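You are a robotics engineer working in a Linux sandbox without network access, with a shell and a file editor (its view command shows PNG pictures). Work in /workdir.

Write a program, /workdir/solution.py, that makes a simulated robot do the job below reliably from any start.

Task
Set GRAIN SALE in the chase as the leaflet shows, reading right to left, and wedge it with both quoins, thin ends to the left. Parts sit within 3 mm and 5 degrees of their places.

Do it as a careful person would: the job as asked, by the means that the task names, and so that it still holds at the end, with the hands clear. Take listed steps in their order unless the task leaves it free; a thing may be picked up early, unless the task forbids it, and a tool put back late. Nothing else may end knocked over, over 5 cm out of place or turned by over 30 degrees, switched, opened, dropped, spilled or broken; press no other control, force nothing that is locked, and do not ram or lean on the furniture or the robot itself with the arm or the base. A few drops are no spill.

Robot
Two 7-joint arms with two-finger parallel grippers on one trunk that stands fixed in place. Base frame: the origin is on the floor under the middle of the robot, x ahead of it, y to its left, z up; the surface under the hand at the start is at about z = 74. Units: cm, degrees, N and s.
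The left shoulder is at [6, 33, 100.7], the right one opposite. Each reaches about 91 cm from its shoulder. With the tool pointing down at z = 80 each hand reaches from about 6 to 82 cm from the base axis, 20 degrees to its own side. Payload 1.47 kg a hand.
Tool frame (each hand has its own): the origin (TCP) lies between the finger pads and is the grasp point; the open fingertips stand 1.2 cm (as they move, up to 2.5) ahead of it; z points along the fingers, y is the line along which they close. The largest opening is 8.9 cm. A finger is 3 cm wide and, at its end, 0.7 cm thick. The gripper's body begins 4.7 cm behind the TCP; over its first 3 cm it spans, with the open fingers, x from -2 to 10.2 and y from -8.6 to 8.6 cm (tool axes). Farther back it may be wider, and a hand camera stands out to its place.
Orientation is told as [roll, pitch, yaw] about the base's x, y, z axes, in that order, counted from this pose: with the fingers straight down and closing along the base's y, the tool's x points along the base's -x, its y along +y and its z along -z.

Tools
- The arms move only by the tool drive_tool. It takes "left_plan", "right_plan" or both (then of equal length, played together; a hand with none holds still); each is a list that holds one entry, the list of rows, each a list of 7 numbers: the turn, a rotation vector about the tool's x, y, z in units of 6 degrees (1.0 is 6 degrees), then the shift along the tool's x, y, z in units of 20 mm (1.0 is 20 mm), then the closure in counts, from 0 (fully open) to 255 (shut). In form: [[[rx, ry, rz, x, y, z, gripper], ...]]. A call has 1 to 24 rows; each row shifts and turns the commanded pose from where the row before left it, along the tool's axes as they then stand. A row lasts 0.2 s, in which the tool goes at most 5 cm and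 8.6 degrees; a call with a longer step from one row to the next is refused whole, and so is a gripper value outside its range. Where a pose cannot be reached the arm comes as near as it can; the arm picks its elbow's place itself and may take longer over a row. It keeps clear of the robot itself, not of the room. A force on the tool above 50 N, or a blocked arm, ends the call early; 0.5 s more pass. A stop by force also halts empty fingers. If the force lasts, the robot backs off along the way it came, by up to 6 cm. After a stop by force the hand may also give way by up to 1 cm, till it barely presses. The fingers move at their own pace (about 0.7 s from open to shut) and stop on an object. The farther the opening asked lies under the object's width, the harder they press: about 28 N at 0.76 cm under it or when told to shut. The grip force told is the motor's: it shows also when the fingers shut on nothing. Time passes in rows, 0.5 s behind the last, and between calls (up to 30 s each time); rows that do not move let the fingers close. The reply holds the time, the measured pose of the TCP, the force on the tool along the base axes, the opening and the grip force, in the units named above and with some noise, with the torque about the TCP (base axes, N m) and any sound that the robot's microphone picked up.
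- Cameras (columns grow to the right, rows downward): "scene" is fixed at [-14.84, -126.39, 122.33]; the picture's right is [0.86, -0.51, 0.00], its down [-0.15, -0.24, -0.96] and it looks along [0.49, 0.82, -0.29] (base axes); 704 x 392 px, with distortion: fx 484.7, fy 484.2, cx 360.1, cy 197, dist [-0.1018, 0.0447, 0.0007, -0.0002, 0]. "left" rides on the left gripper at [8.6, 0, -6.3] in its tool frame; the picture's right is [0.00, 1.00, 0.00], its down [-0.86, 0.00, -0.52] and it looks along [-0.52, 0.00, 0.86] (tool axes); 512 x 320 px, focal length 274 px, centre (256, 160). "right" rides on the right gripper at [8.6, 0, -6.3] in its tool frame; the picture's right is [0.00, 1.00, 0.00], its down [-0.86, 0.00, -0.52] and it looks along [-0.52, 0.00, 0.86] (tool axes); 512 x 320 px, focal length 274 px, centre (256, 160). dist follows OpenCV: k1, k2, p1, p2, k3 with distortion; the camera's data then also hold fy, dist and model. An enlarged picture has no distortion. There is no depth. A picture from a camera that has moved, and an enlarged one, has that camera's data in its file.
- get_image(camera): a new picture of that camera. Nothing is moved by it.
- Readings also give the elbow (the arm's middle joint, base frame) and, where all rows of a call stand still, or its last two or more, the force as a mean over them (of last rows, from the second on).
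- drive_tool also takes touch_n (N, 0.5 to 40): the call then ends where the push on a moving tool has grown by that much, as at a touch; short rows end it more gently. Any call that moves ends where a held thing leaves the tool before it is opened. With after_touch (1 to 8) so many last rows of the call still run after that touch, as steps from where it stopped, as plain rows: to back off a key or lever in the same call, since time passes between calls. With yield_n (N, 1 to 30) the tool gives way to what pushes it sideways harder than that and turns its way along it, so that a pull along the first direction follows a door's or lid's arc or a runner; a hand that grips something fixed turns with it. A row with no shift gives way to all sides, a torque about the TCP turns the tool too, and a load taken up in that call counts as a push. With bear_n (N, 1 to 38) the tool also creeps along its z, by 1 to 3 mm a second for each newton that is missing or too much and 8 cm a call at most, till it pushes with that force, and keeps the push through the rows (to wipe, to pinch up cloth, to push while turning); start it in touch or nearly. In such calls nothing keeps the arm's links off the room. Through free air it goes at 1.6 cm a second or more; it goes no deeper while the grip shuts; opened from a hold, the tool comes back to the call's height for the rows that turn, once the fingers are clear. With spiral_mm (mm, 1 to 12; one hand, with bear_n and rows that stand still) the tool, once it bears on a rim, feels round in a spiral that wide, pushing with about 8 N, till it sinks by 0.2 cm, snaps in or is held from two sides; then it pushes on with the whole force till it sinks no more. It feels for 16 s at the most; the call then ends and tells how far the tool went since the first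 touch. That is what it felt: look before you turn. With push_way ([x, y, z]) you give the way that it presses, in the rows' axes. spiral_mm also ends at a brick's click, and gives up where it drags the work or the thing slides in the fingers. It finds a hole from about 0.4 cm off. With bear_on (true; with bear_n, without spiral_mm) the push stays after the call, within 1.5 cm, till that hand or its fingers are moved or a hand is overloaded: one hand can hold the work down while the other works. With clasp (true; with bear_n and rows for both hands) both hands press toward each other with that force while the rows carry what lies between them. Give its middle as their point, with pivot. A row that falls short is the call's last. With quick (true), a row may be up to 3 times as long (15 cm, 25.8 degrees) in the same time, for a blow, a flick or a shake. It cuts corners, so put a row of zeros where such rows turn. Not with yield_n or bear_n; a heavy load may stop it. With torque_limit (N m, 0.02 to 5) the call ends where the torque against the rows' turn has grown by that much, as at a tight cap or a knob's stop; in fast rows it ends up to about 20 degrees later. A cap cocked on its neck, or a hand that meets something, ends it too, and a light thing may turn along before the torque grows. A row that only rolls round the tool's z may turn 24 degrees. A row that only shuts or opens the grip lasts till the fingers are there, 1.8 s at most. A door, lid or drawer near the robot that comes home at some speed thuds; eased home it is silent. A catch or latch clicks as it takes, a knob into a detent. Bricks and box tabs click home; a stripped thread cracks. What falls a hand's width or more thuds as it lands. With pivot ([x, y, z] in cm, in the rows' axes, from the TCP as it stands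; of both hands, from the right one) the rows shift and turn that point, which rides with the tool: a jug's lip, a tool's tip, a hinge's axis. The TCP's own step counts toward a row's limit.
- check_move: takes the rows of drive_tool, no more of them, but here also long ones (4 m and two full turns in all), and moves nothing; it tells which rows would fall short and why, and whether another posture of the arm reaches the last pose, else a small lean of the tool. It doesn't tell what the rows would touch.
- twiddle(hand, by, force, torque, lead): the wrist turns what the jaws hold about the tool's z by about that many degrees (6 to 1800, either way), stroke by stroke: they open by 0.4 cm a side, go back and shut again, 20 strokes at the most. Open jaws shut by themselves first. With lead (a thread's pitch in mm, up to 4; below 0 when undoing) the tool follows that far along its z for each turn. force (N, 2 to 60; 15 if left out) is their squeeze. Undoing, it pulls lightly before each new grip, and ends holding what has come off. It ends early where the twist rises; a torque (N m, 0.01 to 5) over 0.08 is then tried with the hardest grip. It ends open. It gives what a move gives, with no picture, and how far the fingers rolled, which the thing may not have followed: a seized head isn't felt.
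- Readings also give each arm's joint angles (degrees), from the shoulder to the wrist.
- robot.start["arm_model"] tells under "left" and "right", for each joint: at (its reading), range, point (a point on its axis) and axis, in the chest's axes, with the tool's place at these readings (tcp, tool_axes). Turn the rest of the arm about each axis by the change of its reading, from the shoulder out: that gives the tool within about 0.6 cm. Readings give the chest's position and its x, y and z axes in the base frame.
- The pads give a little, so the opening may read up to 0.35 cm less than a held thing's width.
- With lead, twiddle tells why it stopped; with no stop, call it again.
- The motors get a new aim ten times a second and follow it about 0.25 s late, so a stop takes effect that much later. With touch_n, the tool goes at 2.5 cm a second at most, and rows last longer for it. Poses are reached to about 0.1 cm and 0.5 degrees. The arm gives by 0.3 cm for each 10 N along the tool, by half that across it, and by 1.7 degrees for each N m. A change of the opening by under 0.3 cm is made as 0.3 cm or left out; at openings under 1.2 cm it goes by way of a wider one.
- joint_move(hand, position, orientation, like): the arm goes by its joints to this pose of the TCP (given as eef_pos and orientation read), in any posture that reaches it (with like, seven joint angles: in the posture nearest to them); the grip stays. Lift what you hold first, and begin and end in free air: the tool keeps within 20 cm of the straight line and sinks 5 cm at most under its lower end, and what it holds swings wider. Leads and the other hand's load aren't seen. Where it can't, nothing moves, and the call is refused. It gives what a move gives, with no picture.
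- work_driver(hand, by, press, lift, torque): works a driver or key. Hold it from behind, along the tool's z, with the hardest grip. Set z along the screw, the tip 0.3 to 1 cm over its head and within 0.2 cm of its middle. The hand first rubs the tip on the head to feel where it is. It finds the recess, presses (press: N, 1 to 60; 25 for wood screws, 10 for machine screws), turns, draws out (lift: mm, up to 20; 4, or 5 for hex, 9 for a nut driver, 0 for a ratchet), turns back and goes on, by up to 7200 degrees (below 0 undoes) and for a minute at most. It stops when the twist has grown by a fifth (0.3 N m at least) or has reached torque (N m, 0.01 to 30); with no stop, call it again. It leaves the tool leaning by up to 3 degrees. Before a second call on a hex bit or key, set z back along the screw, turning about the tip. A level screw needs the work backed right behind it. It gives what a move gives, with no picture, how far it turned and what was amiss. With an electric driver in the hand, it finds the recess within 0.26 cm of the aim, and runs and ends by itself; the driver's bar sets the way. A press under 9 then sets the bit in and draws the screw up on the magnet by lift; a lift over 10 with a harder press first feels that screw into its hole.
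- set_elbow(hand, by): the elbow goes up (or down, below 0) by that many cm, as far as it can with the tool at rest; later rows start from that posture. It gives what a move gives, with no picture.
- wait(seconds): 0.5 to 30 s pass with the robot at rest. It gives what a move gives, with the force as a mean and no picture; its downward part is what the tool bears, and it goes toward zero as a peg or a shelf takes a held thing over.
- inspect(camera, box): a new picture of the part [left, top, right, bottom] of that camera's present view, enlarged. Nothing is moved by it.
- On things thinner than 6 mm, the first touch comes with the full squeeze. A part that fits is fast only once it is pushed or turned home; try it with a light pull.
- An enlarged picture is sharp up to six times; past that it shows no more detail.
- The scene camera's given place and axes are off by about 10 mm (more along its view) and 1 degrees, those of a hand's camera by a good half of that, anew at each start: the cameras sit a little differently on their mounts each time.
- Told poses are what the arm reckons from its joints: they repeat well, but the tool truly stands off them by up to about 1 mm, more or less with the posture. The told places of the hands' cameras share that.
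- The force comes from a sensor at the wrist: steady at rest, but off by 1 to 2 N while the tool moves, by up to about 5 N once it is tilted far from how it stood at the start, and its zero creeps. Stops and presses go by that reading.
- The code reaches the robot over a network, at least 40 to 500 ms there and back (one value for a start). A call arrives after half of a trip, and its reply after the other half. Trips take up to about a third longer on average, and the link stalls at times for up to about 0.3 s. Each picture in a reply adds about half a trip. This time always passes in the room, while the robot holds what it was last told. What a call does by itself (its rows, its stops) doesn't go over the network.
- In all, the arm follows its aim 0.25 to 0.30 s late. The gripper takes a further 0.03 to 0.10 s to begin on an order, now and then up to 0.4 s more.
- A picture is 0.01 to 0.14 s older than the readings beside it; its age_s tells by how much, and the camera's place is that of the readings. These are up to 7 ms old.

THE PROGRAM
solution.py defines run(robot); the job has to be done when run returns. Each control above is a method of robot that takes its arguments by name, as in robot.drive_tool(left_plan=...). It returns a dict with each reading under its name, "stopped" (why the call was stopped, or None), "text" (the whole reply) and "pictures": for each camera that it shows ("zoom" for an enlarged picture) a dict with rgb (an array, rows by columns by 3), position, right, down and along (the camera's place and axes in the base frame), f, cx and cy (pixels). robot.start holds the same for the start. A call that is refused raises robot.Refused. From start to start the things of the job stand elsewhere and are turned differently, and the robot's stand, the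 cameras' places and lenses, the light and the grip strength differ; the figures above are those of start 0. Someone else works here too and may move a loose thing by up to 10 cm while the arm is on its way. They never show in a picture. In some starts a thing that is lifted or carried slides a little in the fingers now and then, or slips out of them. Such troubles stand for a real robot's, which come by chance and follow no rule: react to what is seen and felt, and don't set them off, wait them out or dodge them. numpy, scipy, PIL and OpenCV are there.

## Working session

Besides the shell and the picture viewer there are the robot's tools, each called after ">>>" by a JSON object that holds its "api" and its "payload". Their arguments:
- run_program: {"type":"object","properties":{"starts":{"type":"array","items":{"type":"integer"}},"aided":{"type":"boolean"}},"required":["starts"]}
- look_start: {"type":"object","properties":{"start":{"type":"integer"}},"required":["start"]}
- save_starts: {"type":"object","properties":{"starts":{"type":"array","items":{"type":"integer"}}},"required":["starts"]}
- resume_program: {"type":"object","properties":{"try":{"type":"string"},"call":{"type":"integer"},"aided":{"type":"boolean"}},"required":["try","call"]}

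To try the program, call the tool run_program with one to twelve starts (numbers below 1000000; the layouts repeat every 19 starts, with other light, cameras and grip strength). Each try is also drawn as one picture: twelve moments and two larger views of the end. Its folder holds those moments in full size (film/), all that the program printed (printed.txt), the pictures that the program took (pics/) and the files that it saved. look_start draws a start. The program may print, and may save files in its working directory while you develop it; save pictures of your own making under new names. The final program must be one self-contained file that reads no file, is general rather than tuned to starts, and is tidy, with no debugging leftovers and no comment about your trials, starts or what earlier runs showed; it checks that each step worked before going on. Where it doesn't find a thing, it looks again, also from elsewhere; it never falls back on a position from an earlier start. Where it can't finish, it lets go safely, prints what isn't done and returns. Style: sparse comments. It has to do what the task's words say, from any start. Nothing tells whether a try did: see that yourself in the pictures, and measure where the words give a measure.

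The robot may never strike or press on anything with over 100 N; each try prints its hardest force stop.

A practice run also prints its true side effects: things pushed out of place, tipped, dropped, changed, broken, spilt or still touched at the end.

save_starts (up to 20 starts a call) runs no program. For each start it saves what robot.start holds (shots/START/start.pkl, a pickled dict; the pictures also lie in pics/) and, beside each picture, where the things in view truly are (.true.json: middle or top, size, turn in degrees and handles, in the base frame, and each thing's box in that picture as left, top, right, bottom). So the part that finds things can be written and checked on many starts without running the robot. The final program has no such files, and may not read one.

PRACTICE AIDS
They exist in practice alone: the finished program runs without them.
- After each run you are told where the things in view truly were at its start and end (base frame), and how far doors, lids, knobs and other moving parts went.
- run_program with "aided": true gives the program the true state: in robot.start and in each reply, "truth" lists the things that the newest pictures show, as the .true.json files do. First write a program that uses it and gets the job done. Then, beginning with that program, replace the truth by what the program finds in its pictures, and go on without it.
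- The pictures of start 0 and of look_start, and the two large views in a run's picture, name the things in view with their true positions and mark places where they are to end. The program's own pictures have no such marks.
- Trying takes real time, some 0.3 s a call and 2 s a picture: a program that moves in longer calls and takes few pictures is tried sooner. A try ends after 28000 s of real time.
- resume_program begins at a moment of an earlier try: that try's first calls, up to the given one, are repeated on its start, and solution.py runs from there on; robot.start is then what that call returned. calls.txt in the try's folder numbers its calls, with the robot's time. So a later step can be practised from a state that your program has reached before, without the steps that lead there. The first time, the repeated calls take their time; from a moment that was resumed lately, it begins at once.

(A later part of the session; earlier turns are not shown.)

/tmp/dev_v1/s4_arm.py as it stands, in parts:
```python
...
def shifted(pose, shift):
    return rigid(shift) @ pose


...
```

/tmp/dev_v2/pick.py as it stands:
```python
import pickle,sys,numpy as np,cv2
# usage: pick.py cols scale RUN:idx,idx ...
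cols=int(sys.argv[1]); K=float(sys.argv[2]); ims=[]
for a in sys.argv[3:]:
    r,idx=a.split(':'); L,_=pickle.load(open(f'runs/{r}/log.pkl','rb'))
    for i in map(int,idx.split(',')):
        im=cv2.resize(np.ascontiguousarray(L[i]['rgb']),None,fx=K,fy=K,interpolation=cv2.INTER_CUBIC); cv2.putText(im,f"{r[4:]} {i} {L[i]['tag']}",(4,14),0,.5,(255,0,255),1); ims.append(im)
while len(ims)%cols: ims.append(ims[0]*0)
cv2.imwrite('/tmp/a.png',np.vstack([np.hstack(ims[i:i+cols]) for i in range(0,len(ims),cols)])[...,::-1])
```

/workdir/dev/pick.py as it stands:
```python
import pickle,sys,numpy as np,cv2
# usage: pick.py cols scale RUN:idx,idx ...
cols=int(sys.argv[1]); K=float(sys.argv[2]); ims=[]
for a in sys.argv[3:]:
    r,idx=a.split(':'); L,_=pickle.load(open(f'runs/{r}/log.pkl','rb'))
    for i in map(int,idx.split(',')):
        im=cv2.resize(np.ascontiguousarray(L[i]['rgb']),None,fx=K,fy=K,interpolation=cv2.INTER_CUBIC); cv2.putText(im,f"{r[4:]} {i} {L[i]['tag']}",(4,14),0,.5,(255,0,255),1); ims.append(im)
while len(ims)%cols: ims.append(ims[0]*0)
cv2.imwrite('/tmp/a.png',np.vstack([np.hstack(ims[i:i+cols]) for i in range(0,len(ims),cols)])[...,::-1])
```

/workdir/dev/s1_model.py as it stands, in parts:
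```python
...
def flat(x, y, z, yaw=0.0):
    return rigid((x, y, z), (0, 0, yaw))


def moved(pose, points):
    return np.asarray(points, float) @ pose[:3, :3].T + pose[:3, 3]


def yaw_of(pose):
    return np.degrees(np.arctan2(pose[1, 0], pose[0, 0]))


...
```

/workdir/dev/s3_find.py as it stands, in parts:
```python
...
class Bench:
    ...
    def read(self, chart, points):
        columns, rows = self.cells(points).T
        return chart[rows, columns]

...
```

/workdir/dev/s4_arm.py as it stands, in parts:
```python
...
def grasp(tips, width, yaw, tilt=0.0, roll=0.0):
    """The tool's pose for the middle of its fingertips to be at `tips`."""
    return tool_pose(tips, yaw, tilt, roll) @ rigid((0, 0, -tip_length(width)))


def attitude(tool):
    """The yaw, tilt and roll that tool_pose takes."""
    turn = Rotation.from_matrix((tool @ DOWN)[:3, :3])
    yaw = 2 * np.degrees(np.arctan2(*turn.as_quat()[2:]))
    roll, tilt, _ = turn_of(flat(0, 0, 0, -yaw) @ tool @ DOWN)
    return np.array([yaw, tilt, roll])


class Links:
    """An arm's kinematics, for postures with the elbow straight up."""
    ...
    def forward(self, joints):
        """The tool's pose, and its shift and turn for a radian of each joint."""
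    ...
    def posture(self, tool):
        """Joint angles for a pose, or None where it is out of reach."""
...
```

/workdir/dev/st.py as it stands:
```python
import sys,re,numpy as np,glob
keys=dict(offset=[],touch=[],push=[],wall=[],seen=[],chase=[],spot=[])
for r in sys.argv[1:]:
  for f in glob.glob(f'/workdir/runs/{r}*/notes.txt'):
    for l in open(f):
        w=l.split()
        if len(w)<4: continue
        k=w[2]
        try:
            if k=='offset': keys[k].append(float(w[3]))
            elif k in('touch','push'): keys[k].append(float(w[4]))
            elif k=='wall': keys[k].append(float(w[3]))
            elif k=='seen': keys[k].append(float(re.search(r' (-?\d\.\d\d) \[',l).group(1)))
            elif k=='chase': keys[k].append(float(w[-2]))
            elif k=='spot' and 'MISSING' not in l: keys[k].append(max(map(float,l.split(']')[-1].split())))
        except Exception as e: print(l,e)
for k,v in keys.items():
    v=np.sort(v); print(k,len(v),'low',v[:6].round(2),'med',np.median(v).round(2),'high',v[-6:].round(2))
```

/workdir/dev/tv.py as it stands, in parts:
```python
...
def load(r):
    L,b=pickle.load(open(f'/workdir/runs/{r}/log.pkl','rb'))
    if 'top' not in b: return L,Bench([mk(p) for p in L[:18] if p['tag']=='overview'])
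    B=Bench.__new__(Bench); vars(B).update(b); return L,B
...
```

View /tmp/a.png

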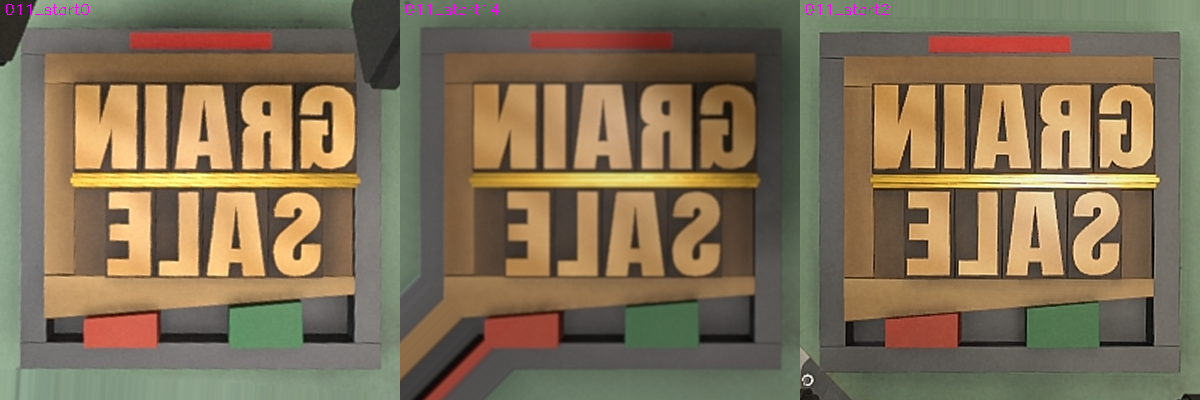

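>>> {"api": "run_program", "payload": {"starts": [3,4,6,7,9,10,11,12,13,16,18]}}

```text
start 3: the program ran to its end; ended at 1018 s after 607 calls; force stops 0; side effects: none; picture: runs/012_start3/film.png
truly, at the start (base frame, cm): steel chase middle [64.9, -5.2, 75.0], turned -98.0 degrees; long furniture stick middle [78.0, -38.6, 74.8], turned 165.0 degrees; short furniture stick middle [45.5, 17.7, 74.8], turned -132.0 degrees; brass rule middle [74.5, -45.2, 75.2], turned 7.0 degrees; wooden g letter middle [80.4, 28.2, 75.2], turned 7.0 degrees; wooden r letter middle [72.2, 21.1, 75.2], turned -91.0 degrees; wooden a letter middle [61.4, 14.4, 75.2], turned 158.0 degrees; wooden i letter middle [67.6, 41.3, 75.2], turned 29.0 degrees; wooden n letter middle [56.8, 32.1, 75.2], turned -84.0 degrees; blank quad middle [54.0, -23.9, 74.8], turned 23.0 degrees; wooden s letter middle [70.4, 12.4, 75.2], turned -27.0 degrees; wooden a letter middle [73.1, 34.7, 75.2], turned -93.0 degrees; wooden l letter middle [45.5, -5.1, 75.2], turned -141.0 degrees; wooden e letter middle [49.2, 4.4, 75.2], turned 76.0 degrees; blank quad middle [72.7, -30.8, 74.8], turned -36.0 degrees; tapered foot stick middle [47.8, -23.3, 74.8], turned 94.0 degrees
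truly, at the end (base frame, cm): steel chase middle [64.9, -5.2, 75.0], turned -98.0 degrees; long furniture stick middle [72.2, -6.1, 75.5], turned 82.0 degrees; short furniture stick middle [67.1, 2.5, 75.5], turned -98.0 degrees; brass rule middle [65.9, -6.1, 75.9], turned 82.0 degrees; wooden g letter middle [67.9, -12.6, 75.9], turned -98.0 degrees; wooden r letter middle [68.4, -9.2, 75.9], turned -98.0 degrees; wooden a letter middle [68.8, -5.8, 75.9], turned -98.0 degrees; wooden i letter middle [69.2, -3.3, 75.9], turned -98.0 degrees; wooden n letter middle [69.6, -0.6, 75.9], turned -98.0 degrees; blank quad middle [63.9, 1.2, 75.5], turned 82.0 degrees; wooden s letter middle [62.4, -10.1, 75.9], turned -98.0 degrees; wooden a letter middle [62.9, -6.9, 75.9], turned -98.0 degrees; wooden l letter middle [63.3, -3.8, 75.9], turned -98.0 degrees; wooden e letter middle [63.6, -1.1, 75.9], turned -98.0 degrees; blank quad middle [62.1, -12.6, 75.5], turned 82.0 degrees; tapered foot stick middle [59.5, -4.4, 75.5], turned -98.0 degrees
The forme is set and wedged.
17 placed 0 retries

start 4: the program ran to its end; ended at 941 s after 596 calls; force stops 0; side effects: none; picture: runs/012_start4/film.png
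truly, at the start (base frame, cm): steel chase middle [61.1, -0.5, 75.0], turned -172.0 degrees; long furniture stick middle [71.9, -38.4, 74.8], turned -57.0 degrees; short furniture stick middle [76.3, 38.5, 74.8], turned -149.0 degrees; brass rule middle [64.0, -22.1, 75.2], turned -93.0 degrees; wooden g letter middle [49.4, 18.1, 75.2], turned -83.0 degrees; wooden r letter middle [82.8, 25.4, 75.2], turned 146.0 degrees; wooden a letter middle [53.6, 35.3, 75.2], turned 125.0 degrees; wooden i letter middle [64.0, 18.5, 75.2], turned 90.0 degrees; wooden n letter middle [52.0, 27.6, 75.2], turned -166.0 degrees; blank quad middle [69.3, -15.7, 74.8], turned -98.0 degrees; wooden s letter middle [40.6, -4.0, 75.2], turned 38.0 degrees; wooden a letter middle [62.3, 43.1, 75.2], turned -1.0 degrees; wooden l letter middle [74.5, 29.3, 75.2], turned 131.0 degrees; wooden e letter middle [40.6, 7.1, 75.2], turned -87.0 degrees; blank quad middle [41.3, -11.9, 74.8], turned 150.0 degrees; tapered foot stick middle [51.2, -23.5, 74.8], turned 174.0 degrees
truly, at the end (base frame, cm): steel chase middle [61.1, -0.5, 75.0], turned -172.0 degrees; long furniture stick middle [62.2, -7.8, 75.5], turned 8.0 degrees; short furniture stick middle [69.1, -0.5, 75.5], turned -172.0 degrees; brass rule middle [60.4, -1.7, 75.9], turned 8.0 degrees; wooden g letter middle [54.8, -5.4, 75.9], turned -172.0 degrees; wooden r letter middle [58.1, -4.9, 75.9], turned -172.0 degrees; wooden a letter middle [61.5, -4.5, 75.9], turned -172.0 degrees; wooden i letter middle [64.1, -4.1, 75.9], turned 8.0 degrees; wooden n letter middle [66.8, -3.7, 75.9], turned -172.0 degrees; blank quad middle [53.3, 0.2, 75.5], turned -172.0 degrees; wooden s letter middle [55.6, 0.6, 75.9],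 turned -172.0 degrees; wooden a letter middle [58.9, 1.0, 75.9], turned -172.0 degrees; wooden l letter middle [62.0, 1.5, 75.9], turned -172.0 degrees; wooden e letter middle [64.7, 1.8, 75.9], turned -172.0 degrees; blank quad middle [66.9, 2.2, 75.5], turned -172.0 degrees; tapered foot stick middle [60.4, 5.0, 75.5], turned -172.0 degrees
The forme is set and wedged.
17 placed 1 retries

start 6: the program ran to its end; ended at 978 s after 662 calls; force stops 0; side effects: none; picture: runs/012_start6/film.png
truly, at the start (base frame, cm): steel chase middle [63.7, -2.0, 75.0], turned -90.0 degrees; long furniture stick middle [50.9, -44.1, 74.8], turned 169.0 degrees; short furniture stick middle [48.2, 25.7, 74.8], turned -64.0 degrees; brass rule middle [49.6, -32.0, 75.2], turned 73.0 degrees; wooden g letter middle [43.5, 17.9, 75.2], turned -68.0 degrees; wooden r letter middle [70.2, 31.0, 75.2], turned 9.0 degrees; wooden a letter middle [51.5, 41.2, 75.2], turned -156.0 degrees; wooden i letter middle [45.0, 9.6, 75.2], turned -147.0 degrees; wooden n letter middle [69.6, 40.1, 75.2], turned 158.0 degrees; blank quad middle [44.0, -8.4, 74.8], turned 4.0 degrees; wooden s letter middle [54.4, 18.0, 75.2], turned -169.0 degrees; wooden a letter middle [77.7, 47.8, 75.2], turned 17.0 degrees; wooden l letter middle [61.1, 22.0, 75.2], turned -61.0 degrees; wooden e letter middle [66.3, 13.1, 75.2], turned 62.0 degrees; blank quad middle [48.2, 2.2, 74.8], turned 46.0 degrees; tapered foot stick middle [50.7, -13.9, 74.8], turned -86.0 degrees
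truly, at the end (base frame, cm): steel chase middle [63.7, -2.0, 75.0], turned -90.0 degrees; long furniture stick middle [71.1, -2.0, 75.5], turned 90.0 degrees; short furniture stick middle [64.9, 5.9, 75.5], turned -90.0 degrees; brass rule middle [64.8, -2.9, 75.9], turned 90.0 degrees; wooden g letter middle [67.7, -8.9, 75.9], turned -90.0 degrees; wooden r letter middle [67.7, -5.6, 75.9], turned -90.0 degrees; wooden a letter middle [67.7, -2.2, 75.9], turned -90.0 degrees; wooden i letter middle [67.7, 0.4, 75.9], turned -90.0 degrees; wooden n letter middle [67.7, 3.1, 75.9], turned -90.0 degrees; blank quad middle [61.9, -9.6, 75.5], turned 90.0 degrees; wooden s letter middle [61.9, -7.3, 75.9], turned -90.0 degrees; wooden a letter middle [61.9, -3.9, 75.9], turned -90.0 degrees; wooden l letter middle [61.9, -0.8, 75.9], turned -90.0 degrees; wooden e letter middle [61.9, 1.9, 75.9], turned -90.0 degrees; blank quad middle [61.9, 4.1, 75.5], turned 90.0 degrees; tapered foot stick middle [58.2, -1.9, 75.5], turned -90.0 degrees
The forme is set and wedged.
17 placed 2 retries

start 7: the program ran to its end; ended at 958 s after 536 calls; force stops 0; side effects: none; picture: runs/012_start7/film.png
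truly, at the start (base frame, cm): steel chase middle [55.0, -1.6, 75.0], turned 0.0 degrees; long furniture stick middle [66.9, -41.4, 74.8], turned -26.0 degrees; short furniture stick middle [62.9, 24.8, 74.8], turned -7.0 degrees; brass rule middle [60.4, -24.9, 75.2], turned -93.0 degrees; wooden g letter middle [74.2, 40.6, 75.2], turned 165.0 degrees; wooden r letter middle [56.2, 43.3, 75.2], turned -123.0 degrees; wooden a letter middle [47.3, 29.0, 75.2], turned 70.0 degrees; wooden i letter middle [65.6, 12.0, 75.2], turned 129.0 degrees; wooden n letter middle [75.9, 29.0, 75.2], turned 179.0 degrees; blank quad middle [41.0, -9.1, 74.8], turned -161.0 degrees; wooden s letter middle [39.9, 16.6, 75.2], turned -146.0 degrees; wooden a letter middle [39.5, 33.2, 75.2], turned 129.0 degrees; wooden l letter middle [55.2, 13.9, 75.2], turned -149.0 degrees; wooden e letter middle [50.5, -19.5, 75.2], turned 100.0 degrees; blank quad middle [69.3, -31.3, 74.8], turned 80.0 degrees; tapered foot stick middle [41.4, -28.1, 74.8], turned 67.0 degrees
truly, at the end (base frame, cm): steel chase middle [55.0, -1.6, 75.0], turned 0.0 degrees; long furniture stick middle [55.0, 5.7, 75.5], turned 0.0 degrees; short furniture stick middle [47.1, -0.5, 75.5], turned 0.0 degrees; brass rule middle [55.8, -0.6, 75.9], turned 0.0 degrees; wooden g letter middle [61.9, 2.3, 75.9], turned 0.0 degrees; wooden r letter middle [58.6, 2.3, 75.9], turned 0.0 degrees; wooden a letter middle [55.2, 2.3, 75.9], turned 0.0 degrees; wooden i letter middle [52.6, 2.3, 75.9], turned 0.0 degrees; wooden n letter middle [49.9, 2.3, 75.9], turned 0.0 degrees; blank quad middle [48.8, -3.5, 75.5], turned 180.0 degrees; wooden s letter middle [60.2, -3.5, 75.9], turned 0.0 degrees; wooden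 a letter middle [56.9, -3.5, 75.9], turned 0.0 degrees; wooden l letter middle [53.8, -3.5, 75.9], turned 0.0 degrees; wooden e letter middle [51.1, -3.5, 75.9], turned 0.0 degrees; blank quad middle [62.7, -3.5, 75.5], turned 180.0 degrees; tapered foot stick middle [55.0, -7.2, 75.5], turned 0.0 degrees
The forme is set and wedged.
17 placed 0 retries

start 9: the program ran to its end; ended at 897 s after 614 calls; force stops 0; side effects: none; picture: runs/012_start9/film.png
truly, at the start (base frame, cm): steel chase middle [59.5, 1.1, 75.0], turned -78.0 degrees; long furniture stick middle [80.7, -28.1, 74.8], turned -145.0 degrees; short furniture stick middle [76.7, 31.3, 74.8], turned -104.0 degrees; brass rule middle [65.8, -23.4, 75.2], turned -92.0 degrees; wooden g letter middle [69.7, 40.2, 75.2], turned -71.0 degrees; wooden r letter middle [59.0, 53.2, 75.2], turned -67.0 degrees; wooden a letter middle [37.6, 0.1, 75.2], turned 1.0 degrees; wooden i letter middle [84.3, 39.1, 75.2], turned -116.0 degrees; wooden n letter middle [64.9, 20.9, 75.2], turned -126.0 degrees; blank quad middle [41.3, -28.1, 74.8], turned 108.0 degrees; wooden s letter middle [42.1, 24.6, 75.2], turned 56.0 degrees; wooden a letter middle [41.5, 11.9, 75.2], turned -144.0 degrees; wooden l letter middle [46.1, 35.6, 75.2], turned 152.0 degrees; wooden e letter middle [56.4, 23.2, 75.2], turned 35.0 degrees; blank quad middle [63.6, -43.4, 74.8], turned 70.0 degrees; tapered foot stick middle [54.0, -17.5, 74.8], turned -26.0 degrees
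truly, at the end (base frame, cm): steel chase middle [59.5, 1.1, 75.0], turned -78.0 degrees; long furniture stick middle [66.6, 2.6, 75.5], turned -78.0 degrees; short furniture stick middle [58.9, 9.0, 75.5], turned -78.0 degrees; brass rule middle [65.8, -23.4, 75.2], turned -92.0 degrees; wooden g letter middle [64.4, 32.7, 75.2], turned -71.0 degrees; wooden r letter middle [63.4, -1.3, 75.9], turned -86.0 degrees; wooden a letter middle [37.6, 0.1, 75.2], turned 1.0 degrees; wooden i letter middle [59.6, 2.8, 75.9], turned -76.0 degrees; wooden n letter middle [62.3, 6.8, 75.9], turned -79.0 degrees; blank quad middle [41.3, -28.1, 74.8], turned 108.0 degrees; wooden a letter middle [46.2, -6.0, 75.2], turned -157.0 degrees; wooden e letter middle [56.4, 23.2, 75.2], turned 35.0 degrees; blank quad middle [63.6, -43.4, 74.8], turned 70.0 degrees; tapered foot stick middle [54.0, -17.5, 74.8], turned -26.0 degrees; red quoin middle [58.1, -29.4, 75.0], turned 40.0 degrees; green quoin middle [49.2, -30.2, 75.0], turned -8.0 degrees
Stopped: no headway was made
Not in place: I, A, R, G, rule, quad, E, L, A, S, quad, foot stick, red quoin, green quoin
4 placed 8 retries

start 10: the program ran to its end; ended at 1031 s after 580 calls; force stops 0; side effects: none; picture: runs/012_start10/film.png
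truly, at the start (base frame, cm): steel chase middle [53.7, 8.0, 75.0], turned -90.0 degrees; long furniture stick middle [74.7, -24.7, 74.8], turned 55.0 degrees; short furniture stick middle [55.7, 60.8, 74.8], turned -144.0 degrees; brass rule middle [55.8, -13.1, 75.2], turned -97.0 degrees; wooden g letter middle [36.4, 43.1, 75.2], turned -139.0 degrees; wooden r letter middle [51.9, 44.5, 75.2], turned 86.0 degrees; wooden a letter middle [47.1, 23.9, 75.2], turned -84.0 degrees; wooden i letter middle [38.0, 50.9, 75.2], turned -127.0 degrees; wooden n letter middle [44.1, 38.2, 75.2], turned 61.0 degrees; blank quad middle [44.9, -42.3, 74.8], turned 161.0 degrees; wooden s letter middle [59.6, 26.5, 75.2], turned -61.0 degrees; wooden a letter middle [59.8, 48.1, 75.2], turned 96.0 degrees; wooden l letter middle [56.7, 37.5, 75.2], turned -119.0 degrees; wooden e letter middle [36.3, 1.7, 75.2], turned -76.0 degrees; blank quad middle [39.9, 15.9, 74.8], turned -112.0 degrees; tapered foot stick middle [41.0, -19.9, 74.8], turned 61.0 degrees
truly, at the end (base frame, cm): steel chase middle [53.7, 8.0, 75.0], turned -90.0 degrees; long furniture stick middle [61.0, 8.0, 75.5], turned 90.0 degrees; short furniture stick middle [54.8, 15.9, 75.5], turned 90.0 degrees; brass rule middle [54.8, 7.2, 75.9], turned -90.0 degrees; wooden g letter middle [57.7, 1.1, 75.9], turned -90.0 degrees; wooden r letter middle [57.7, 4.4, 75.9], turned -90.0 degrees; wooden a letter middle [57.7, 7.8, 75.9], turned -90.0 degrees; wooden i letter middle [57.7, 10.4, 75.9], turned 90.0 degrees; wooden n letter middle [57.7, 13.1, 75.9], turned -90.0 degrees; blank quad middle [51.9, 14.2, 75.5], turned -90.0 degrees; wooden s letter middle [51.9, 2.8, 75.9], turned -90.0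 degrees; wooden a letter middle [51.9, 6.1, 75.9], turned -90.0 degrees; wooden l letter middle [51.9, 9.2, 75.9], turned -90.0 degrees; wooden e letter middle [51.9, 11.9, 75.9], turned -90.0 degrees; blank quad middle [51.9, 0.4, 75.5], turned -90.0 degrees; tapered foot stick middle [48.2, 8.1, 75.5], turned -90.0 degrees
Not in place: rule
17 placed 1 retries

start 11: the program ran to its end; ended at 1148 s after 748 calls; force stops 0; side effects: none; picture: runs/012_start11/film.png
truly, at the start (base frame, cm): steel chase middle [63.6, 10.9, 75.0], turned -180.0 degrees; long furniture stick middle [75.4, -29.5, 74.8], turned 82.0 degrees; short furniture stick middle [59.0, 40.8, 74.8], turned -24.0 degrees; brass rule middle [65.9, -11.9, 75.2], turned 95.0 degrees; wooden g letter middle [49.9, 51.4, 75.2], turned -127.0 degrees; wooden r letter middle [47.4, 19.3, 75.2], turned -76.0 degrees; wooden a letter middle [49.6, 25.8, 75.2], turned -70.0 degrees; wooden i letter middle [46.3, 32.3, 75.2], turned 46.0 degrees; wooden n letter middle [45.9, 2.2, 75.2], turned 7.0 degrees; blank quad middle [60.6, -25.9, 74.8], turned 132.0 degrees; wooden s letter middle [51.6, 39.8, 75.2], turned 113.0 degrees; wooden a letter middle [59.3, 30.9, 75.2], turned -87.0 degrees; wooden l letter middle [77.2, 44.6, 75.2], turned -71.0 degrees; wooden e letter middle [66.6, 28.2, 75.2], turned -23.0 degrees; blank quad middle [47.7, -26.7, 74.8], turned -174.0 degrees; tapered foot stick middle [54.3, -15.1, 74.8], turned 7.0 degrees
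truly, at the end (base frame, cm): steel chase middle [63.6, 10.9, 75.0], turned -180.0 degrees; long furniture stick middle [63.6, 3.5, 75.5], turned -180.0 degrees; short furniture stick middle [71.5, 9.8, 75.5], turned 0.0 degrees; brass rule middle [62.7, 9.8, 75.9], turned -180.0 degrees; wooden g letter middle [56.7, 6.9, 75.9], turned -180.0 degrees; wooden r letter middle [60.0, 6.9, 75.9], turned -180.0 degrees; wooden a letter middle [61.6, 12.7, 75.9], turned -180.0 degrees; wooden i letter middle [66.0, 6.9, 75.9], turned 0.0 degrees; wooden n letter middle [68.7, 6.9, 75.9], turned -180.0 degrees; blank quad middle [55.9, 12.7, 75.5], turned -180.0 degrees; wooden s letter middle [58.3, 12.7, 75.9], turned -180.0 degrees; wooden a letter middle [63.4, 6.9, 75.9], turned -180.0 degrees; wooden l letter middle [64.7, 12.7, 75.9], turned -180.0 degrees; wooden e letter middle [67.4, 12.7, 75.9], turned -180.0 degrees; blank quad middle [69.7, 12.7, 75.5], turned -180.0 degrees; tapered foot stick middle [63.6, 16.4, 75.5], turned -180.0 degrees
The forme is set and wedged.
17 placed 4 retries

start 12: the program ran to its end; ended at 1315 s after 874 calls; force stops 0; side effects: none; picture: runs/012_start12/film.png
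truly, at the start (base frame, cm): steel chase middle [61.5, -8.6, 75.0], turned -91.0 degrees; long furniture stick middle [73.8, -40.5, 74.8], turned -45.0 degrees; short furniture stick middle [73.1, 36.4, 74.8], turned -156.0 degrees; brass rule middle [63.1, -29.0, 75.2], turned 80.0 degrees; wooden g letter middle [57.7, 33.3, 75.2], turned 62.0 degrees; wooden r letter middle [75.3, 24.4, 75.2], turned -45.0 degrees; wooden a letter middle [50.0, 10.0, 75.2], turned 56.0 degrees; wooden i letter middle [45.5, 44.9, 75.2], turned 48.0 degrees; wooden n letter middle [65.7, 24.6, 75.2], turned 177.0 degrees; blank quad middle [45.7, -16.1, 74.8], turned -115.0 degrees; wooden s letter middle [54.4, -25.5, 75.2], turned 17.0 degrees; wooden a letter middle [59.6, 11.5, 75.2], turned -172.0 degrees; wooden l letter middle [41.9, 19.9, 75.2], turned -159.0 degrees; wooden e letter middle [43.6, 30.1, 75.2], turned 29.0 degrees; blank quad middle [45.4, -28.0, 74.8], turned 142.0 degrees; tapered foot stick middle [42.7, -41.0, 74.8], turned -76.0 degrees
truly, at the end (base frame, cm): steel chase middle [61.5, -8.6, 75.0], turned -91.0 degrees; long furniture stick middle [68.9, -8.6, 75.5], turned -91.0 degrees; short furniture stick middle [62.5, -0.7, 75.5], turned 89.0 degrees; brass rule middle [62.6, -9.5, 75.9], turned 89.0 degrees; wooden g letter middle [65.5, -15.5, 75.9], turned -91.0 degrees; wooden r letter middle [65.5, -12.2, 75.9], turned -91.0 degrees; wooden i letter middle [65.6, -6.2, 75.9], turned -91.0 degrees; wooden n letter middle [65.6, -3.5, 75.9], turned -91.0 degrees; blank quad middle [59.7, -2.4, 75.5], turned -91.0 degrees; wooden s letter middle [54.4, -25.5, 75.2], turned 17.0 degrees; wooden a letter middle [65.5, -8.8, 75.9],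 turned -91.0 degrees; tapered foot stick middle [42.7, -41.0, 74.8], turned -76.0 degrees; red quoin middle [49.8, -39.7, 75.0], turned 67.0 degrees; green quoin middle [54.6, -52.5, 75.0], turned -43.0 degrees
Stopped: it lies where the fingers cannot get at it
Not in place: E, L, A, S, quad, foot stick, red quoin, green quoin
9 placed 12 retries

start 13: the program ran to its end; ended at 846 s after 555 calls; force stops 0; side effects: none; picture: runs/012_start13/film.png
truly, at the start (base frame, cm): steel chase middle [57.1, 1.1, 75.0], turned -169.0 degrees; long furniture stick middle [53.6, -28.5, 74.8], turned 173.0 degrees; short furniture stick middle [54.2, 54.7, 74.8], turned 155.0 degrees; brass rule middle [40.4, -22.0, 75.2], turned -80.0 degrees; wooden g letter middle [64.1, 40.7, 75.2], turned 142.0 degrees; wooden r letter middle [61.7, 49.5, 75.2], turned -23.0 degrees; wooden a letter middle [53.6, 29.1, 75.2], turned -157.0 degrees; wooden i letter middle [52.2, 38.0, 75.2], turned -32.0 degrees; wooden n letter middle [64.4, 22.6, 75.2], turned -122.0 degrees; blank quad middle [73.9, -30.4, 74.8], turned 146.0 degrees; wooden s letter middle [39.4, 25.6, 75.2], turned 8.0 degrees; wooden a letter middle [73.0, 47.7, 75.2], turned -132.0 degrees; wooden l letter middle [49.1, 21.3, 75.2], turned -170.0 degrees; wooden e letter middle [41.6, 49.6, 75.2], turned 26.0 degrees; blank quad middle [69.3, -17.2, 74.8], turned -120.0 degrees; tapered foot stick middle [39.4, -1.7, 74.8], turned -73.0 degrees
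truly, at the end (base frame, cm): steel chase middle [57.1, 1.1, 75.0], turned -169.0 degrees; long furniture stick middle [58.6, -6.1, 75.5], turned -169.0 degrees; short furniture stick middle [65.0, 1.6, 75.5], turned -169.0 degrees; brass rule middle [56.5, -0.1, 75.9], turned 11.0 degrees; wooden g letter middle [51.1, -4.1, 75.9], turned -169.0 degrees; wooden r letter middle [54.4, -3.5, 75.9], turned -169.0 degrees; wooden a letter middle [54.8, 2.5, 75.9], turned -169.0 degrees; wooden i letter middle [60.3, -2.3, 75.9], turned 11.0 degrees; wooden n letter middle [62.9, -1.8, 75.9], turned -169.0 degrees; blank quad middle [62.8, 4.1, 75.5], turned -169.0 degrees; wooden s letter middle [51.6, 1.9, 75.9], turned -169.0 degrees; wooden a letter middle [57.7, -2.8, 75.9], turned -169.0 degrees; wooden l letter middle [57.8, 3.1, 75.9], turned -169.0 degrees; wooden e letter middle [60.5, 3.7, 75.9], turned -169.0 degrees; blank quad middle [49.2, 1.4, 75.5], turned 11.0 degrees; tapered foot stick middle [56.0, 6.5, 75.5], turned -169.0 degrees
The forme is set and wedged.
17 placed 0 retries

start 16: the program ran to its end; ended at 890 s after 543 calls; force stops 0; side effects: none; picture: runs/012_start16/film.png
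truly, at the start (base frame, cm): steel chase middle [50.9, -5.8, 75.0], turned -97.0 degrees; long furniture stick middle [70.1, -40.3, 74.8], turned 70.0 degrees; short furniture stick middle [59.6, 38.3, 74.8], turned 142.0 degrees; brass rule middle [28.8, -31.6, 75.2], turned 99.0 degrees; wooden g letter middle [45.1, 37.2, 75.2], turned 130.0 degrees; wooden r letter middle [31.1, 28.3, 75.2], turned 86.0 degrees; wooden a letter middle [46.9, 20.8, 75.2], turned 58.0 degrees; wooden i letter middle [26.7, -2.7, 75.2], turned 171.0 degrees; wooden n letter middle [50.2, 12.6, 75.2], turned -62.0 degrees; blank quad middle [36.6, -6.9, 74.8], turned 178.0 degrees; wooden s letter middle [55.5, 20.9, 75.2], turned -97.0 degrees; wooden a letter middle [30.4, 18.2, 75.2], turned 145.0 degrees; wooden l letter middle [56.8, 27.6, 75.2], turned -170.0 degrees; wooden e letter middle [31.3, 6.3, 75.2], turned -23.0 degrees; blank quad middle [31.6, -14.6, 74.8], turned -85.0 degrees; tapered foot stick middle [50.1, -29.6, 74.8], turned -177.0 degrees
truly, at the end (base frame, cm): steel chase middle [50.9, -5.8, 75.0], turned -97.0 degrees; long furniture stick middle [58.2, -6.7, 75.5], turned 83.0 degrees; short furniture stick middle [53.0, 1.9, 75.5], turned 83.0 degrees; brass rule middle [51.9, -6.7, 75.9], turned 83.0 degrees; wooden g letter middle [54.0, -13.1, 75.9], turned -97.0 degrees; wooden r letter middle [54.4, -9.8, 75.9], turned -97.0 degrees; wooden a letter middle [48.8, -7.5, 75.9], turned -97.0 degrees; wooden i letter middle [55.2, -3.9, 75.9], turned -97.0 degrees; wooden n letter middle [55.5, -1.2, 75.9], turned -97.0 degrees; blank quad middle [48.1, -13.2, 75.5], turned -97.0 degrees; wooden s letter middle [48.4, -10.7, 75.9], turned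 -97.0 degrees; wooden a letter middle [54.8, -6.4, 75.9], turned -97.0 degrees; wooden l letter middle [49.3, -4.4, 75.9], turned -97.0 degrees; wooden e letter middle [49.6, -1.7, 75.9], turned -97.0 degrees; blank quad middle [49.9, 0.6, 75.5], turned -97.0 degrees; tapered foot stick middle [45.4, -5.0, 75.5], turned -97.0 degrees
The forme is set and wedged.
17 placed 0 retries

start 18: the program ran to its end; ended at 1178 s after 659 calls; force stops 0; side effects: none; picture: runs/012_start18/film.png
truly, at the start (base frame, cm): steel chase middle [57.9, 3.8, 75.0], turned -116.0 degrees; long furniture stick middle [57.1, -21.4, 74.8], turned -91.0 degrees; short furniture stick middle [84.1, 50.4, 74.8], turned 125.0 degrees; brass rule middle [68.4, -23.8, 75.2], turned 32.0 degrees; wooden g letter middle [49.7, 48.3, 75.2], turned 6.0 degrees; wooden r letter middle [72.7, 31.0, 75.2], turned -52.0 degrees; wooden a letter middle [48.3, 32.9, 75.2], turned -137.0 degrees; wooden i letter middle [62.9, 22.1, 75.2], turned 23.0 degrees; wooden n letter middle [85.9, 29.7, 75.2], turned -6.0 degrees; blank quad middle [65.3, -38.0, 74.8], turned -14.0 degrees; wooden s letter middle [70.4, 41.5, 75.2], turned -166.0 degrees; wooden a letter middle [56.3, 30.2, 75.2], turned 21.0 degrees; wooden l letter middle [61.1, 40.3, 75.2], turned -9.0 degrees; wooden e letter middle [74.8, 22.6, 75.2], turned -148.0 degrees; blank quad middle [73.7, -14.0, 74.8], turned 17.0 degrees; tapered foot stick middle [52.4, -24.3, 74.8], turned -86.0 degrees
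truly, at the end (base frame, cm): steel chase middle [57.9, 3.8, 75.0], turned -116.0 degrees; long furniture stick middle [64.5, 0.6, 75.5], turned -116.0 degrees; short furniture stick middle [62.4, 10.4, 75.5], turned 64.0 degrees; brass rule middle [58.5, 2.6, 75.9], turned 64.0 degrees; wooden g letter middle [58.4, -4.1, 75.9], turned -116.0 degrees; wooden r letter middle [59.9, -1.2, 75.9], turned -116.0 degrees; wooden a letter middle [61.4, 1.9, 75.9], turned -116.0 degrees; wooden i letter middle [62.5, 4.2, 75.9], turned 64.0 degrees; wooden n letter middle [63.7, 6.6, 75.9], turned -116.0 degrees; blank quad middle [59.0, 10.1, 75.5], turned 64.0 degrees; wooden s letter middle [53.9, -0.1, 75.9], turned -116.0 degrees; wooden a letter middle [55.4, 2.8, 75.9], turned -116.0 degrees; wooden l letter middle [56.8, 5.6, 75.9], turned -116.0 degrees; wooden e letter middle [58.0, 8.1, 75.9], turned -116.0 degrees; blank quad middle [52.9, -2.3, 75.5], turned 64.0 degrees; tapered foot stick middle [52.9, 6.2, 75.5], turned -116.0 degrees
The forme is set and wedged.
17 placed 2 retries
```

```bash
cd /workdir; python3 dev/st.py 012; echo; awk '$1>225' runs/012_start9/notes.txt | grep -vE " (chase|close_on|offset|final) " | cut -c1-170 | head -110
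```

```text
1027.9 p96 push NO ROOM
 could not convert string to float: 'ROOM'
1027.9 p96 push NO ROOM
 could not convert string to float: 'ROOM'
1027.9 p96 push NO ROOM
 could not convert string to float: 'ROOM'
offset 193 low [-0.5 -0.3 -0.2 -0.2 -0.2 -0.2] med 0.0 high [0.3 0.3 0.3 0.3 0.3 0.4]
touch 169 low [-0.33 -0.16 -0.13 -0.11 -0.11 -0.1 ] med 0.08 high [0.21 0.21 0.23 0.28 0.29 0.43]
push 177 low [0. 0. 0. 0. 0. 0.] med 0.46 high [0.82 0.83 0.84 0.85 0.96 0.99]
wall 85 low [-0.13 -0.13 -0.12 -0.11 -0.11 -0.1 ] med -0.01 high [0.03 0.05 0.05 0.06 0.07 0.08]
seen 385 low [0. 0. 0. 0. 0. 0.] med 0.9 high [0.99 0.99 0.99 0.99 0.99 0.99]
chase 381 low [0.49 0.52 0.55 0.56 0.59 0.6 ] med 0.81 high [0.95 0.96 0.96 0.96 0.97 0.97]
spot 205 low [0.   0.01 0.01 0.07 0.12 0.76] med 0.91 high [0.97 0.97 0.98 0.98 0.98 0.98]

 230.4 p32 touch True 0.01
 238.0 p32 early 4 1.54 [0.98 0.2  0.  ] [ 0.1  0.2 -0.3]
 243.8 p32 push True 0.44
 251.1 p33 seen N 0.86 [ 0.   -0.01 -0.57]
 251.1 p33 relay I ('left', array([-26., -18.,  -0.]), np.float64(1.6), array([64., 26.]), array([-26., -18.,  -0.]))
 251.1 p33 plan I [84.18 39.14] left [-26. -18.  -0.] [64. 26.]
 266.5 p34 spot I [ 0.04 -0.08  0.  ][ 0.   0.  -0.2] 0.91
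 285.3 p35 plan I [64. 26.] left [244.   0.   0.] None
 290.3 p36 spot I [0.05 0.02 0.  ][ 0.   0.  -0.3] 0.88
 308.5 p38 touch True -0.05
 316.3 p38 early 4 1.28 [0.98 0.2  0.  ] [ 0.  -0.1 -0.1]
 321.8 p38 push True 0.33
 332.6 p39 seen I 0.80 [ 0.01 -0.08  0.06]
 332.6 p39 plan A [41.5  11.98] left [216.   0.   0.] None
 339.1 p40 spot A [0.1  0.04 0.  ][0.  0.  0.2] 0.92 0.59
 357.8 p42 touch True -0.03
 366.0 p42 early 4 1.34 [0.98 0.2  0.  ] [0. 0. 0.]
 371.4 p42 push True 0.42
 382.2 p43 seen A 0.84 [-0.05 -0.23 -0.53]
 382.2 p43 plan R [58.92 53.26] left [-67.   0.   0.] None
 389.0 p44 spot R [0.08 0.   0.  ][ 0.   0.  -0.4] 0.90 0.74
 407.5 p46 touch True 0.04
 417.2 p46 push True 0.36
 428.0 p47 seen R 0.82 [ 0.01  0.03 -0.13]
 428.0 p47 plan G [69.68 40.31] left [109.   0.   0.] None
 431.5 p48 spot G [-0.02  0.05  0.  ][0.  0.  0.1] 0.89 0.74
 441.3 p49 failed settle<jump<travel<go<set_in<bring<advance<work
 441.3 p49 RETRY the arm fell short
 448.3 p49 early 4 1.65 [ 0.  0. -1.] [ 0.3 -0.2  0.7]
 458.8 p50 take_stock 10 wanted [] low []
 479.9 p60 locate G [69.96 40.45 75.5 ] [69.26 41.88 75.7 ][ 55.7  76.9 -55.7] 0.57 5
 479.9 p60 guesses [-1.  0.  0.]1.13 [1. 0. 0.]1.06 [1. 0. 0.]0.73 [-1.  0.  0.]0.72
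 479.9 p60 relay G ('left', array([108., -22.,   0.]), np.float64(5.0), array([63.94, 34.19]), array([108.,  58.,   0.]))
 510.8 p61 take_stock 10 wanted [] low []
 531.6 p71 locate G [64.39 32.82 75.5 ] [64.4  32.77 74.  ][  0.    0.  -72.2] 0.85 5
 531.6 p71 guesses [0. 0. 1.]1.54 [0. 0. 1.]1.42 [ 0.  0. -1.]0.74 [ 0.  0. -1.]0.73
 539.6 p72 seen long stick 0.94 [-0.12 -0.1   0.33]
 539.6 p72 seen short stick 0.98 [ 0.01 -0.1  -0.13]
 539.6 p72 seen N 0.93 [ 0.08 -0.25 -0.71]
 539.6 p72 seen I 0.00 [ 0.07 -0.23 -0.6 ]
 539.6 p72 seen A 0.00 [ 0.06 -0.3   4.79]
 539.6 p72 seen R 0.93 [-0.49 -0.57 -7.73]
 547.8 p73 seen I 0.00 [-0.15 -0.37 -0.46]
 547.8 p73 lose LOST I
 550.3 p74 seen A 0.00 [ 0.11 -0.38  4.12]
 550.3 p74 lose LOST A
 552.9 p75 seen R 0.90 [-0.48 -0.53 -7.7 ]
 556.4 p76 take_stock 11 wanted [] low []
 578.2 p86 locate I [58.79  1.49 75.5 ] [56.99 -2.1  74.7 ][ -0.   -0.  -96.2] 0.97 5
 578.2 p86 guesses [0. 0. 1.]1.29 [0. 0. 1.]1.26 [-1.  0.  0.]0.61 [1. 0. 0.]0.61 [ 0.  0. -1.]0.60 [ 0.  0. -1.]0.58
 578.2 p86 relay I ('left', array([-6.,  0.,  0.]), np.float64(1.6), array([44., -6.]), array([39.,  0.,  0.]))
 590.6 p86 early 5.00 1.85 [ 0.  0. -1.] [ 0.1 -0.3  0.8]
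 593.7 p86 failed lower<close_round<take<carry<stand_up<retrieve<advance<work
 593.7 p86 RETRY something was in the way
 601.8 p87 take_stock 11 wanted [] low []
 625.4 p97 locate I [57.02 -1.8  75.5 ] [56.95 -2.54 74.36][ -13.8  -12.6 -111. ] 0.94 5
 625.4 p97 relay I ('left', array([248.,   0.,   2.]), np.float64(5.0), array([46., -6.]), array([203.,  16.,   0.]))
 651.2 p98 take_stock 11 wanted [] low []
 675.2 p108 locate A [60.64  4.8  75.5 ] [61.39  7.45 74.7 ][  -0.    -0.  -170.6] 0.37 5
 675.2 p108 guesses [0. 0. 1.]0.61 [0. 0. 1.]0.60 [ 0.  0. -1.]0.27 [ 0.  0. -1.]0.27
 675.2 p108 relay A ('left', array([9., 0., 0.]), np.float64(5.0), array([50., 16.]), array([99.,  0.,  0.]))
 690.9 p108 failed settle<drive<move<close_on<close_round<take<carry
 690.9 p108 RETRY the arm fell short
 694.9 p108 failed settle<drive<move<lift<rise<recover<advance<work
 694.9 p108 RETRY the arm fell short
 702.8 p109 take_stock 11 wanted [] low []
 723.8 p119 locate A [61.01  4.97 75.5 ] [61.37  7.47 74.7 ][  -0.    -0.  -172.9] 0.29 5
 723.8 p119 guesses [0. 0. 1.]0.51 [0. 0. 1.]0.51 [ 0.  0. -1.]0.36 [ 0.  0. -1.]0.36
 723.8 p119 relay A ('left', array([ 97.,   0., -12.]), np.float64(3.6), array([50., 16.]), array([187.,  -0., -12.]))
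 739.4 p119 failed settle<drive<move<close_on<close_round<take<carry
 739.4 p119 RETRY the arm fell short
 743.8 p119 failed settle<drive<move<lift<rise<recover<advance<work
 743.8 p119 RETRY the arm fell short
 751.8 p120 take_stock 11 wanted [] low []
 772.7 p130 locate A [60.95  4.77 75.5 ] [61.07  5.12 74.7 ][  0.   0. 162.] 0.24 5
 804.9 p140 locate A [46.04 -4.91 75.5 ] [46.19 -5.91 74.  ][  -0.    -0.  -159.7] 0.80 5
 804.9 p140 guesses [0. 0. 1.]1.51 [0. 0. 1.]1.26 [ 0.  0. -1.]0.79 [ 0.  0. -1.]0.79
 812.5 p141 take_stock 12 wanted [] low []
 837.9 p151 locate I [46.19 -5.9  75.5 ] [45.9  -5.98 74.  ][ 0.   0.  39.7] 0.27 5
 837.9 p151 guesses [-1.  0.  0.]0.78 [1. 0. 0.]0.77 [0. 0. 1.]0.74 [0. 0. 1.]0.74 [-1.  0.  0.]0.35 [1. 0. 0.]0.35
 837.9 p151 relay I None
 837.9 p151 relay I None
 837.9 p151 failed stand_up<retrieve<advance<work<run<run<<module><_run_code
 837.9 p151 RETRY it lies where the fingers cannot get at it
 847.6 p152 take_stock 12 wanted [] low []
 871.5 p162 locate I [46.21 -5.89 75.5 ] [46.   -5.99 74.  ][  -0.    -0.  -142.2] 0.28 5
 871.5 p162 guesses [0. 0. 1.]0.74 [0. 0. 1.]0.73 [-1.  0.  0.]0.58 [1. 0. 0.]0.58 [-1.  0.  0.]0.33 [1. 0. 0.]0.33
 881.9 p163 seen long stick 0.91 [-0.06 -0.01 -0.2 ]
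 881.9 p163 seen short stick 0.97 [ 0.01 -0.08 -0.28]
 881.9 p163 seen N 0.92 [ 0.1  -0.01 -0.26]
 881.9 p163 seen R 0.93 [-0.49 -0.57 -7.67]
 889.2 p164 seen R 0.90 [-0.48 -0.55 -7.6 ]
 889.2 p164 relay I None
 889.2 p164 failed plan<bring<advance<work<run<run<<module>
 889.2 p164 RETRY it is out of reach
 894.8 p164 failed work<run<run<<module><_run_code<_run_module_as_main
final long stick [-0.06 -0.01 -0.2 ]
final short stick [ 0.01 -0.08 -0.28]
final N [ 0.1  -0.01 -0.26]
final R [-0.48 -0.55 -7.6 ]
```

```bash
cd /workdir; python3 dev/pick.py 3 0.8 012_start9:45,46,47,48,49,50,72,73,74; cat runs/012_start9/calls.txt | awk '{print}' | grep -n "" | sed -n '1,3p' | cut -c1-200; grep -E " 4[345][0-9]\.[0-9]" runs/012_start9/calls.txt | cut -c1-260 | head -30
```

```text
1:1 2.2 s joint_move
2:2 5.3 s joint_move
3:3 6.5 s wait
269 430.4 s joint_move
270 431.5 s wait
271 431.6 s get_image
272 432.9 s drive_tool
273 435.4 s drive_tool
274 436.4 s drive_tool
275 437.6 s wait
276 437.7 s get_image
277 439.6 s drive_tool
278 441.3 s joint_move
279 442.9 s wait
280 445.4 s joint_move
281 448.3 s drive_tool
282 450.0 s drive_tool
283 452.3 s drive_tool
284 453.4 s drive_tool
285 454.8 s drive_tool
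286 456.6 s joint_move
287 457.7 s drive_tool
288 458.8 s wait
289 458.9 s get_image
```

View /tmp/a.png

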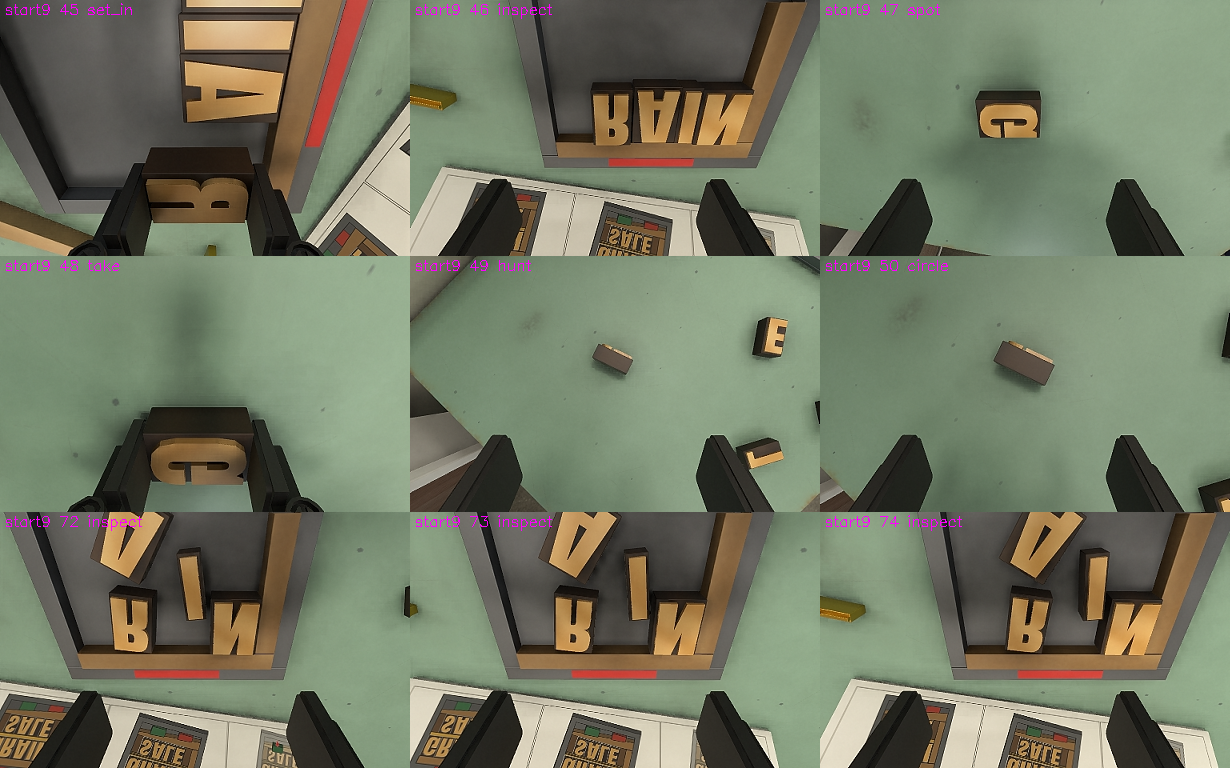

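```bash
cd /workdir; cat > dev/x1.py <<'E'

def run(robot):
    global JOB
    L, b = pickle.load(open("/workdir/runs/012_start9/log.pkl", "rb")) if False else (None, None)
    s = robot.start
    print({k: v for k, v in s.items() if k not in ("pictures", "arm_model", "text")})
    print(list(s))
E
python3 - <<'E'
import pickle,numpy as np
exec(open('/workdir/dev/tv.py').read()); exec(open('/workdir/dev/s4_arm.py').read())
L,B=load('012_start9'); p=L[48]
print(p['tcp'],p['w'],p['chase'][:3,3],B.leaflet[:3,3],yaw_of(B.leaflet),B.half)
st=pickle.load(open('/workdir/shots/9/start.pkl','rb')); k=Links(st,'left')
tool=np.eye(4); tool[:3,:3]=p['R']; tool[:3,3]=p['tcp']; a=shifted(tool,(0,0,3.7))
for flip in (0,180):
  b=p['chase']@flat(7.7,2.1,3.7)@grasp((0.1,0,.7),5,flip)
  ja,jb=k.posture(a),k.posture(b); print(attitude(a),attitude(b),ja,jb)
  if jb is None: continue
  for j in np.linspace(ja,jb,11): t=k.forward(j)[0]; print(t[:3,3],attitude(t),moved(inv(p['chase']),t[:3,3]))
E
ls runs/012_start9; head -c 600 runs/012_start9/printed.txt
```

```text
[69.73 40.2  76.96] 4.99 [59.47  1.2  74.  ] [74.69  3.   74.  ] 0.5729386976834864 21.50104997375131
[108.8  -0.    0.2] [-78.5   0.    0. ] [ -6.44  43.58   0.    80.78   0.05  55.85 -77.69] [ 34.36  55.93   0.    58.94  -0.    65.13 135.84]
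[69.73 40.2  80.66] [108.8   0.    0.2] [-36.17  17.83   6.66]
[70.67 35.67 80.68] [126.07  -0.07   0.17] [-31.54  17.85   6.68]
[71.27 31.04 80.7 ] [143.34  -0.11   0.12] [-26.89  17.51   6.7 ]
[71.51 26.34 80.72] [160.61  -0.13   0.06] [-22.24  16.81   6.72]
[71.4  21.61 80.73] [177.88  -0.12   0.01] [-17.62  15.76   6.73]
[70.92 16.86 80.73] [195.15  -0.1   -0.03] [-13.06  14.34   6.73]
[70.07 12.13 80.73] [212.42  -0.06  -0.05] [-8.59 12.57  6.73]
[68.86  7.45 80.73] [229.69  -0.03  -0.05] [-4.25 10.45  6.73]
[67.28  2.84 80.72] [246.96  -0.01  -0.04] [-0.05  7.99  6.72]
[65.35 -1.65 80.71] [264.23   0.    -0.02] [3.97 5.2  6.71]
[63.07 -6.02 80.7 ] [-78.5  -0.    0. ] [7.79 2.09 6.7 ]
[108.8  -0.    0.2] [101.5   0.    0. ] [ -6.44  43.58   0.    80.78   0.05  55.85 -77.69] [ 34.36  55.96   0.    58.88  -0.    65.16 -44.16]
[69.73 40.2  80.66] [108.8   0.    0.2] [-36.17  17.83   6.66]
[70.67 35.67 80.68] [108.07  -0.01   0.18] [-31.54  17.85   6.68]
[71.27 31.04 80.7 ] [107.34  -0.02   0.16] [-26.89  17.51   6.7 ]
[71.52 26.35 80.72] [106.61  -0.02   0.14] [-22.24  16.82   6.72]
[71.4  21.61 80.73] [105.88  -0.03   0.12] [-17.62  15.76   6.73]
[70.92 16.86 80.73] [105.15  -0.03   0.1 ] [-13.07  14.35   6.73]
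[70.08 12.13 80.73] [104.42  -0.03   0.08] [-8.6  12.57  6.73]
[68.86  7.45 80.73] [103.69  -0.02   0.05] [-4.25 10.45  6.73]
[67.29  2.85 80.72] [102.96  -0.02   0.04] [-0.05  7.99  6.72]
[65.35 -1.65 80.71] [102.23  -0.01   0.02] [3.97 5.2  6.71]
[63.07 -6.02 80.7 ] [101.5   0.   -0. ] [7.79 2.09 6.7 ]
calls.txt
film
film.png
log.pkl
notes.txt
pics
printed.txt
solution.py
Stopped: no headway was made
Not in place: I, A, R, G, rule, quad, E, L, A, S, quad, foot stick, red quoin, green quoin
4 placed 8 retries
```

```bash
cd /workdir; cp solution.py /tmp/sol_v3.py; cat > solution.py <<'E'
import cv2
def run(robot):
    print(robot.start["text"]); print(list(robot.start))
    for c in ("left","scene"):
        p=robot.get_image(camera=c)["pictures"][c]; cv2.imwrite(c+"_x.png",p["rgb"][...,::-1])
E
```

```text
(no output)
```

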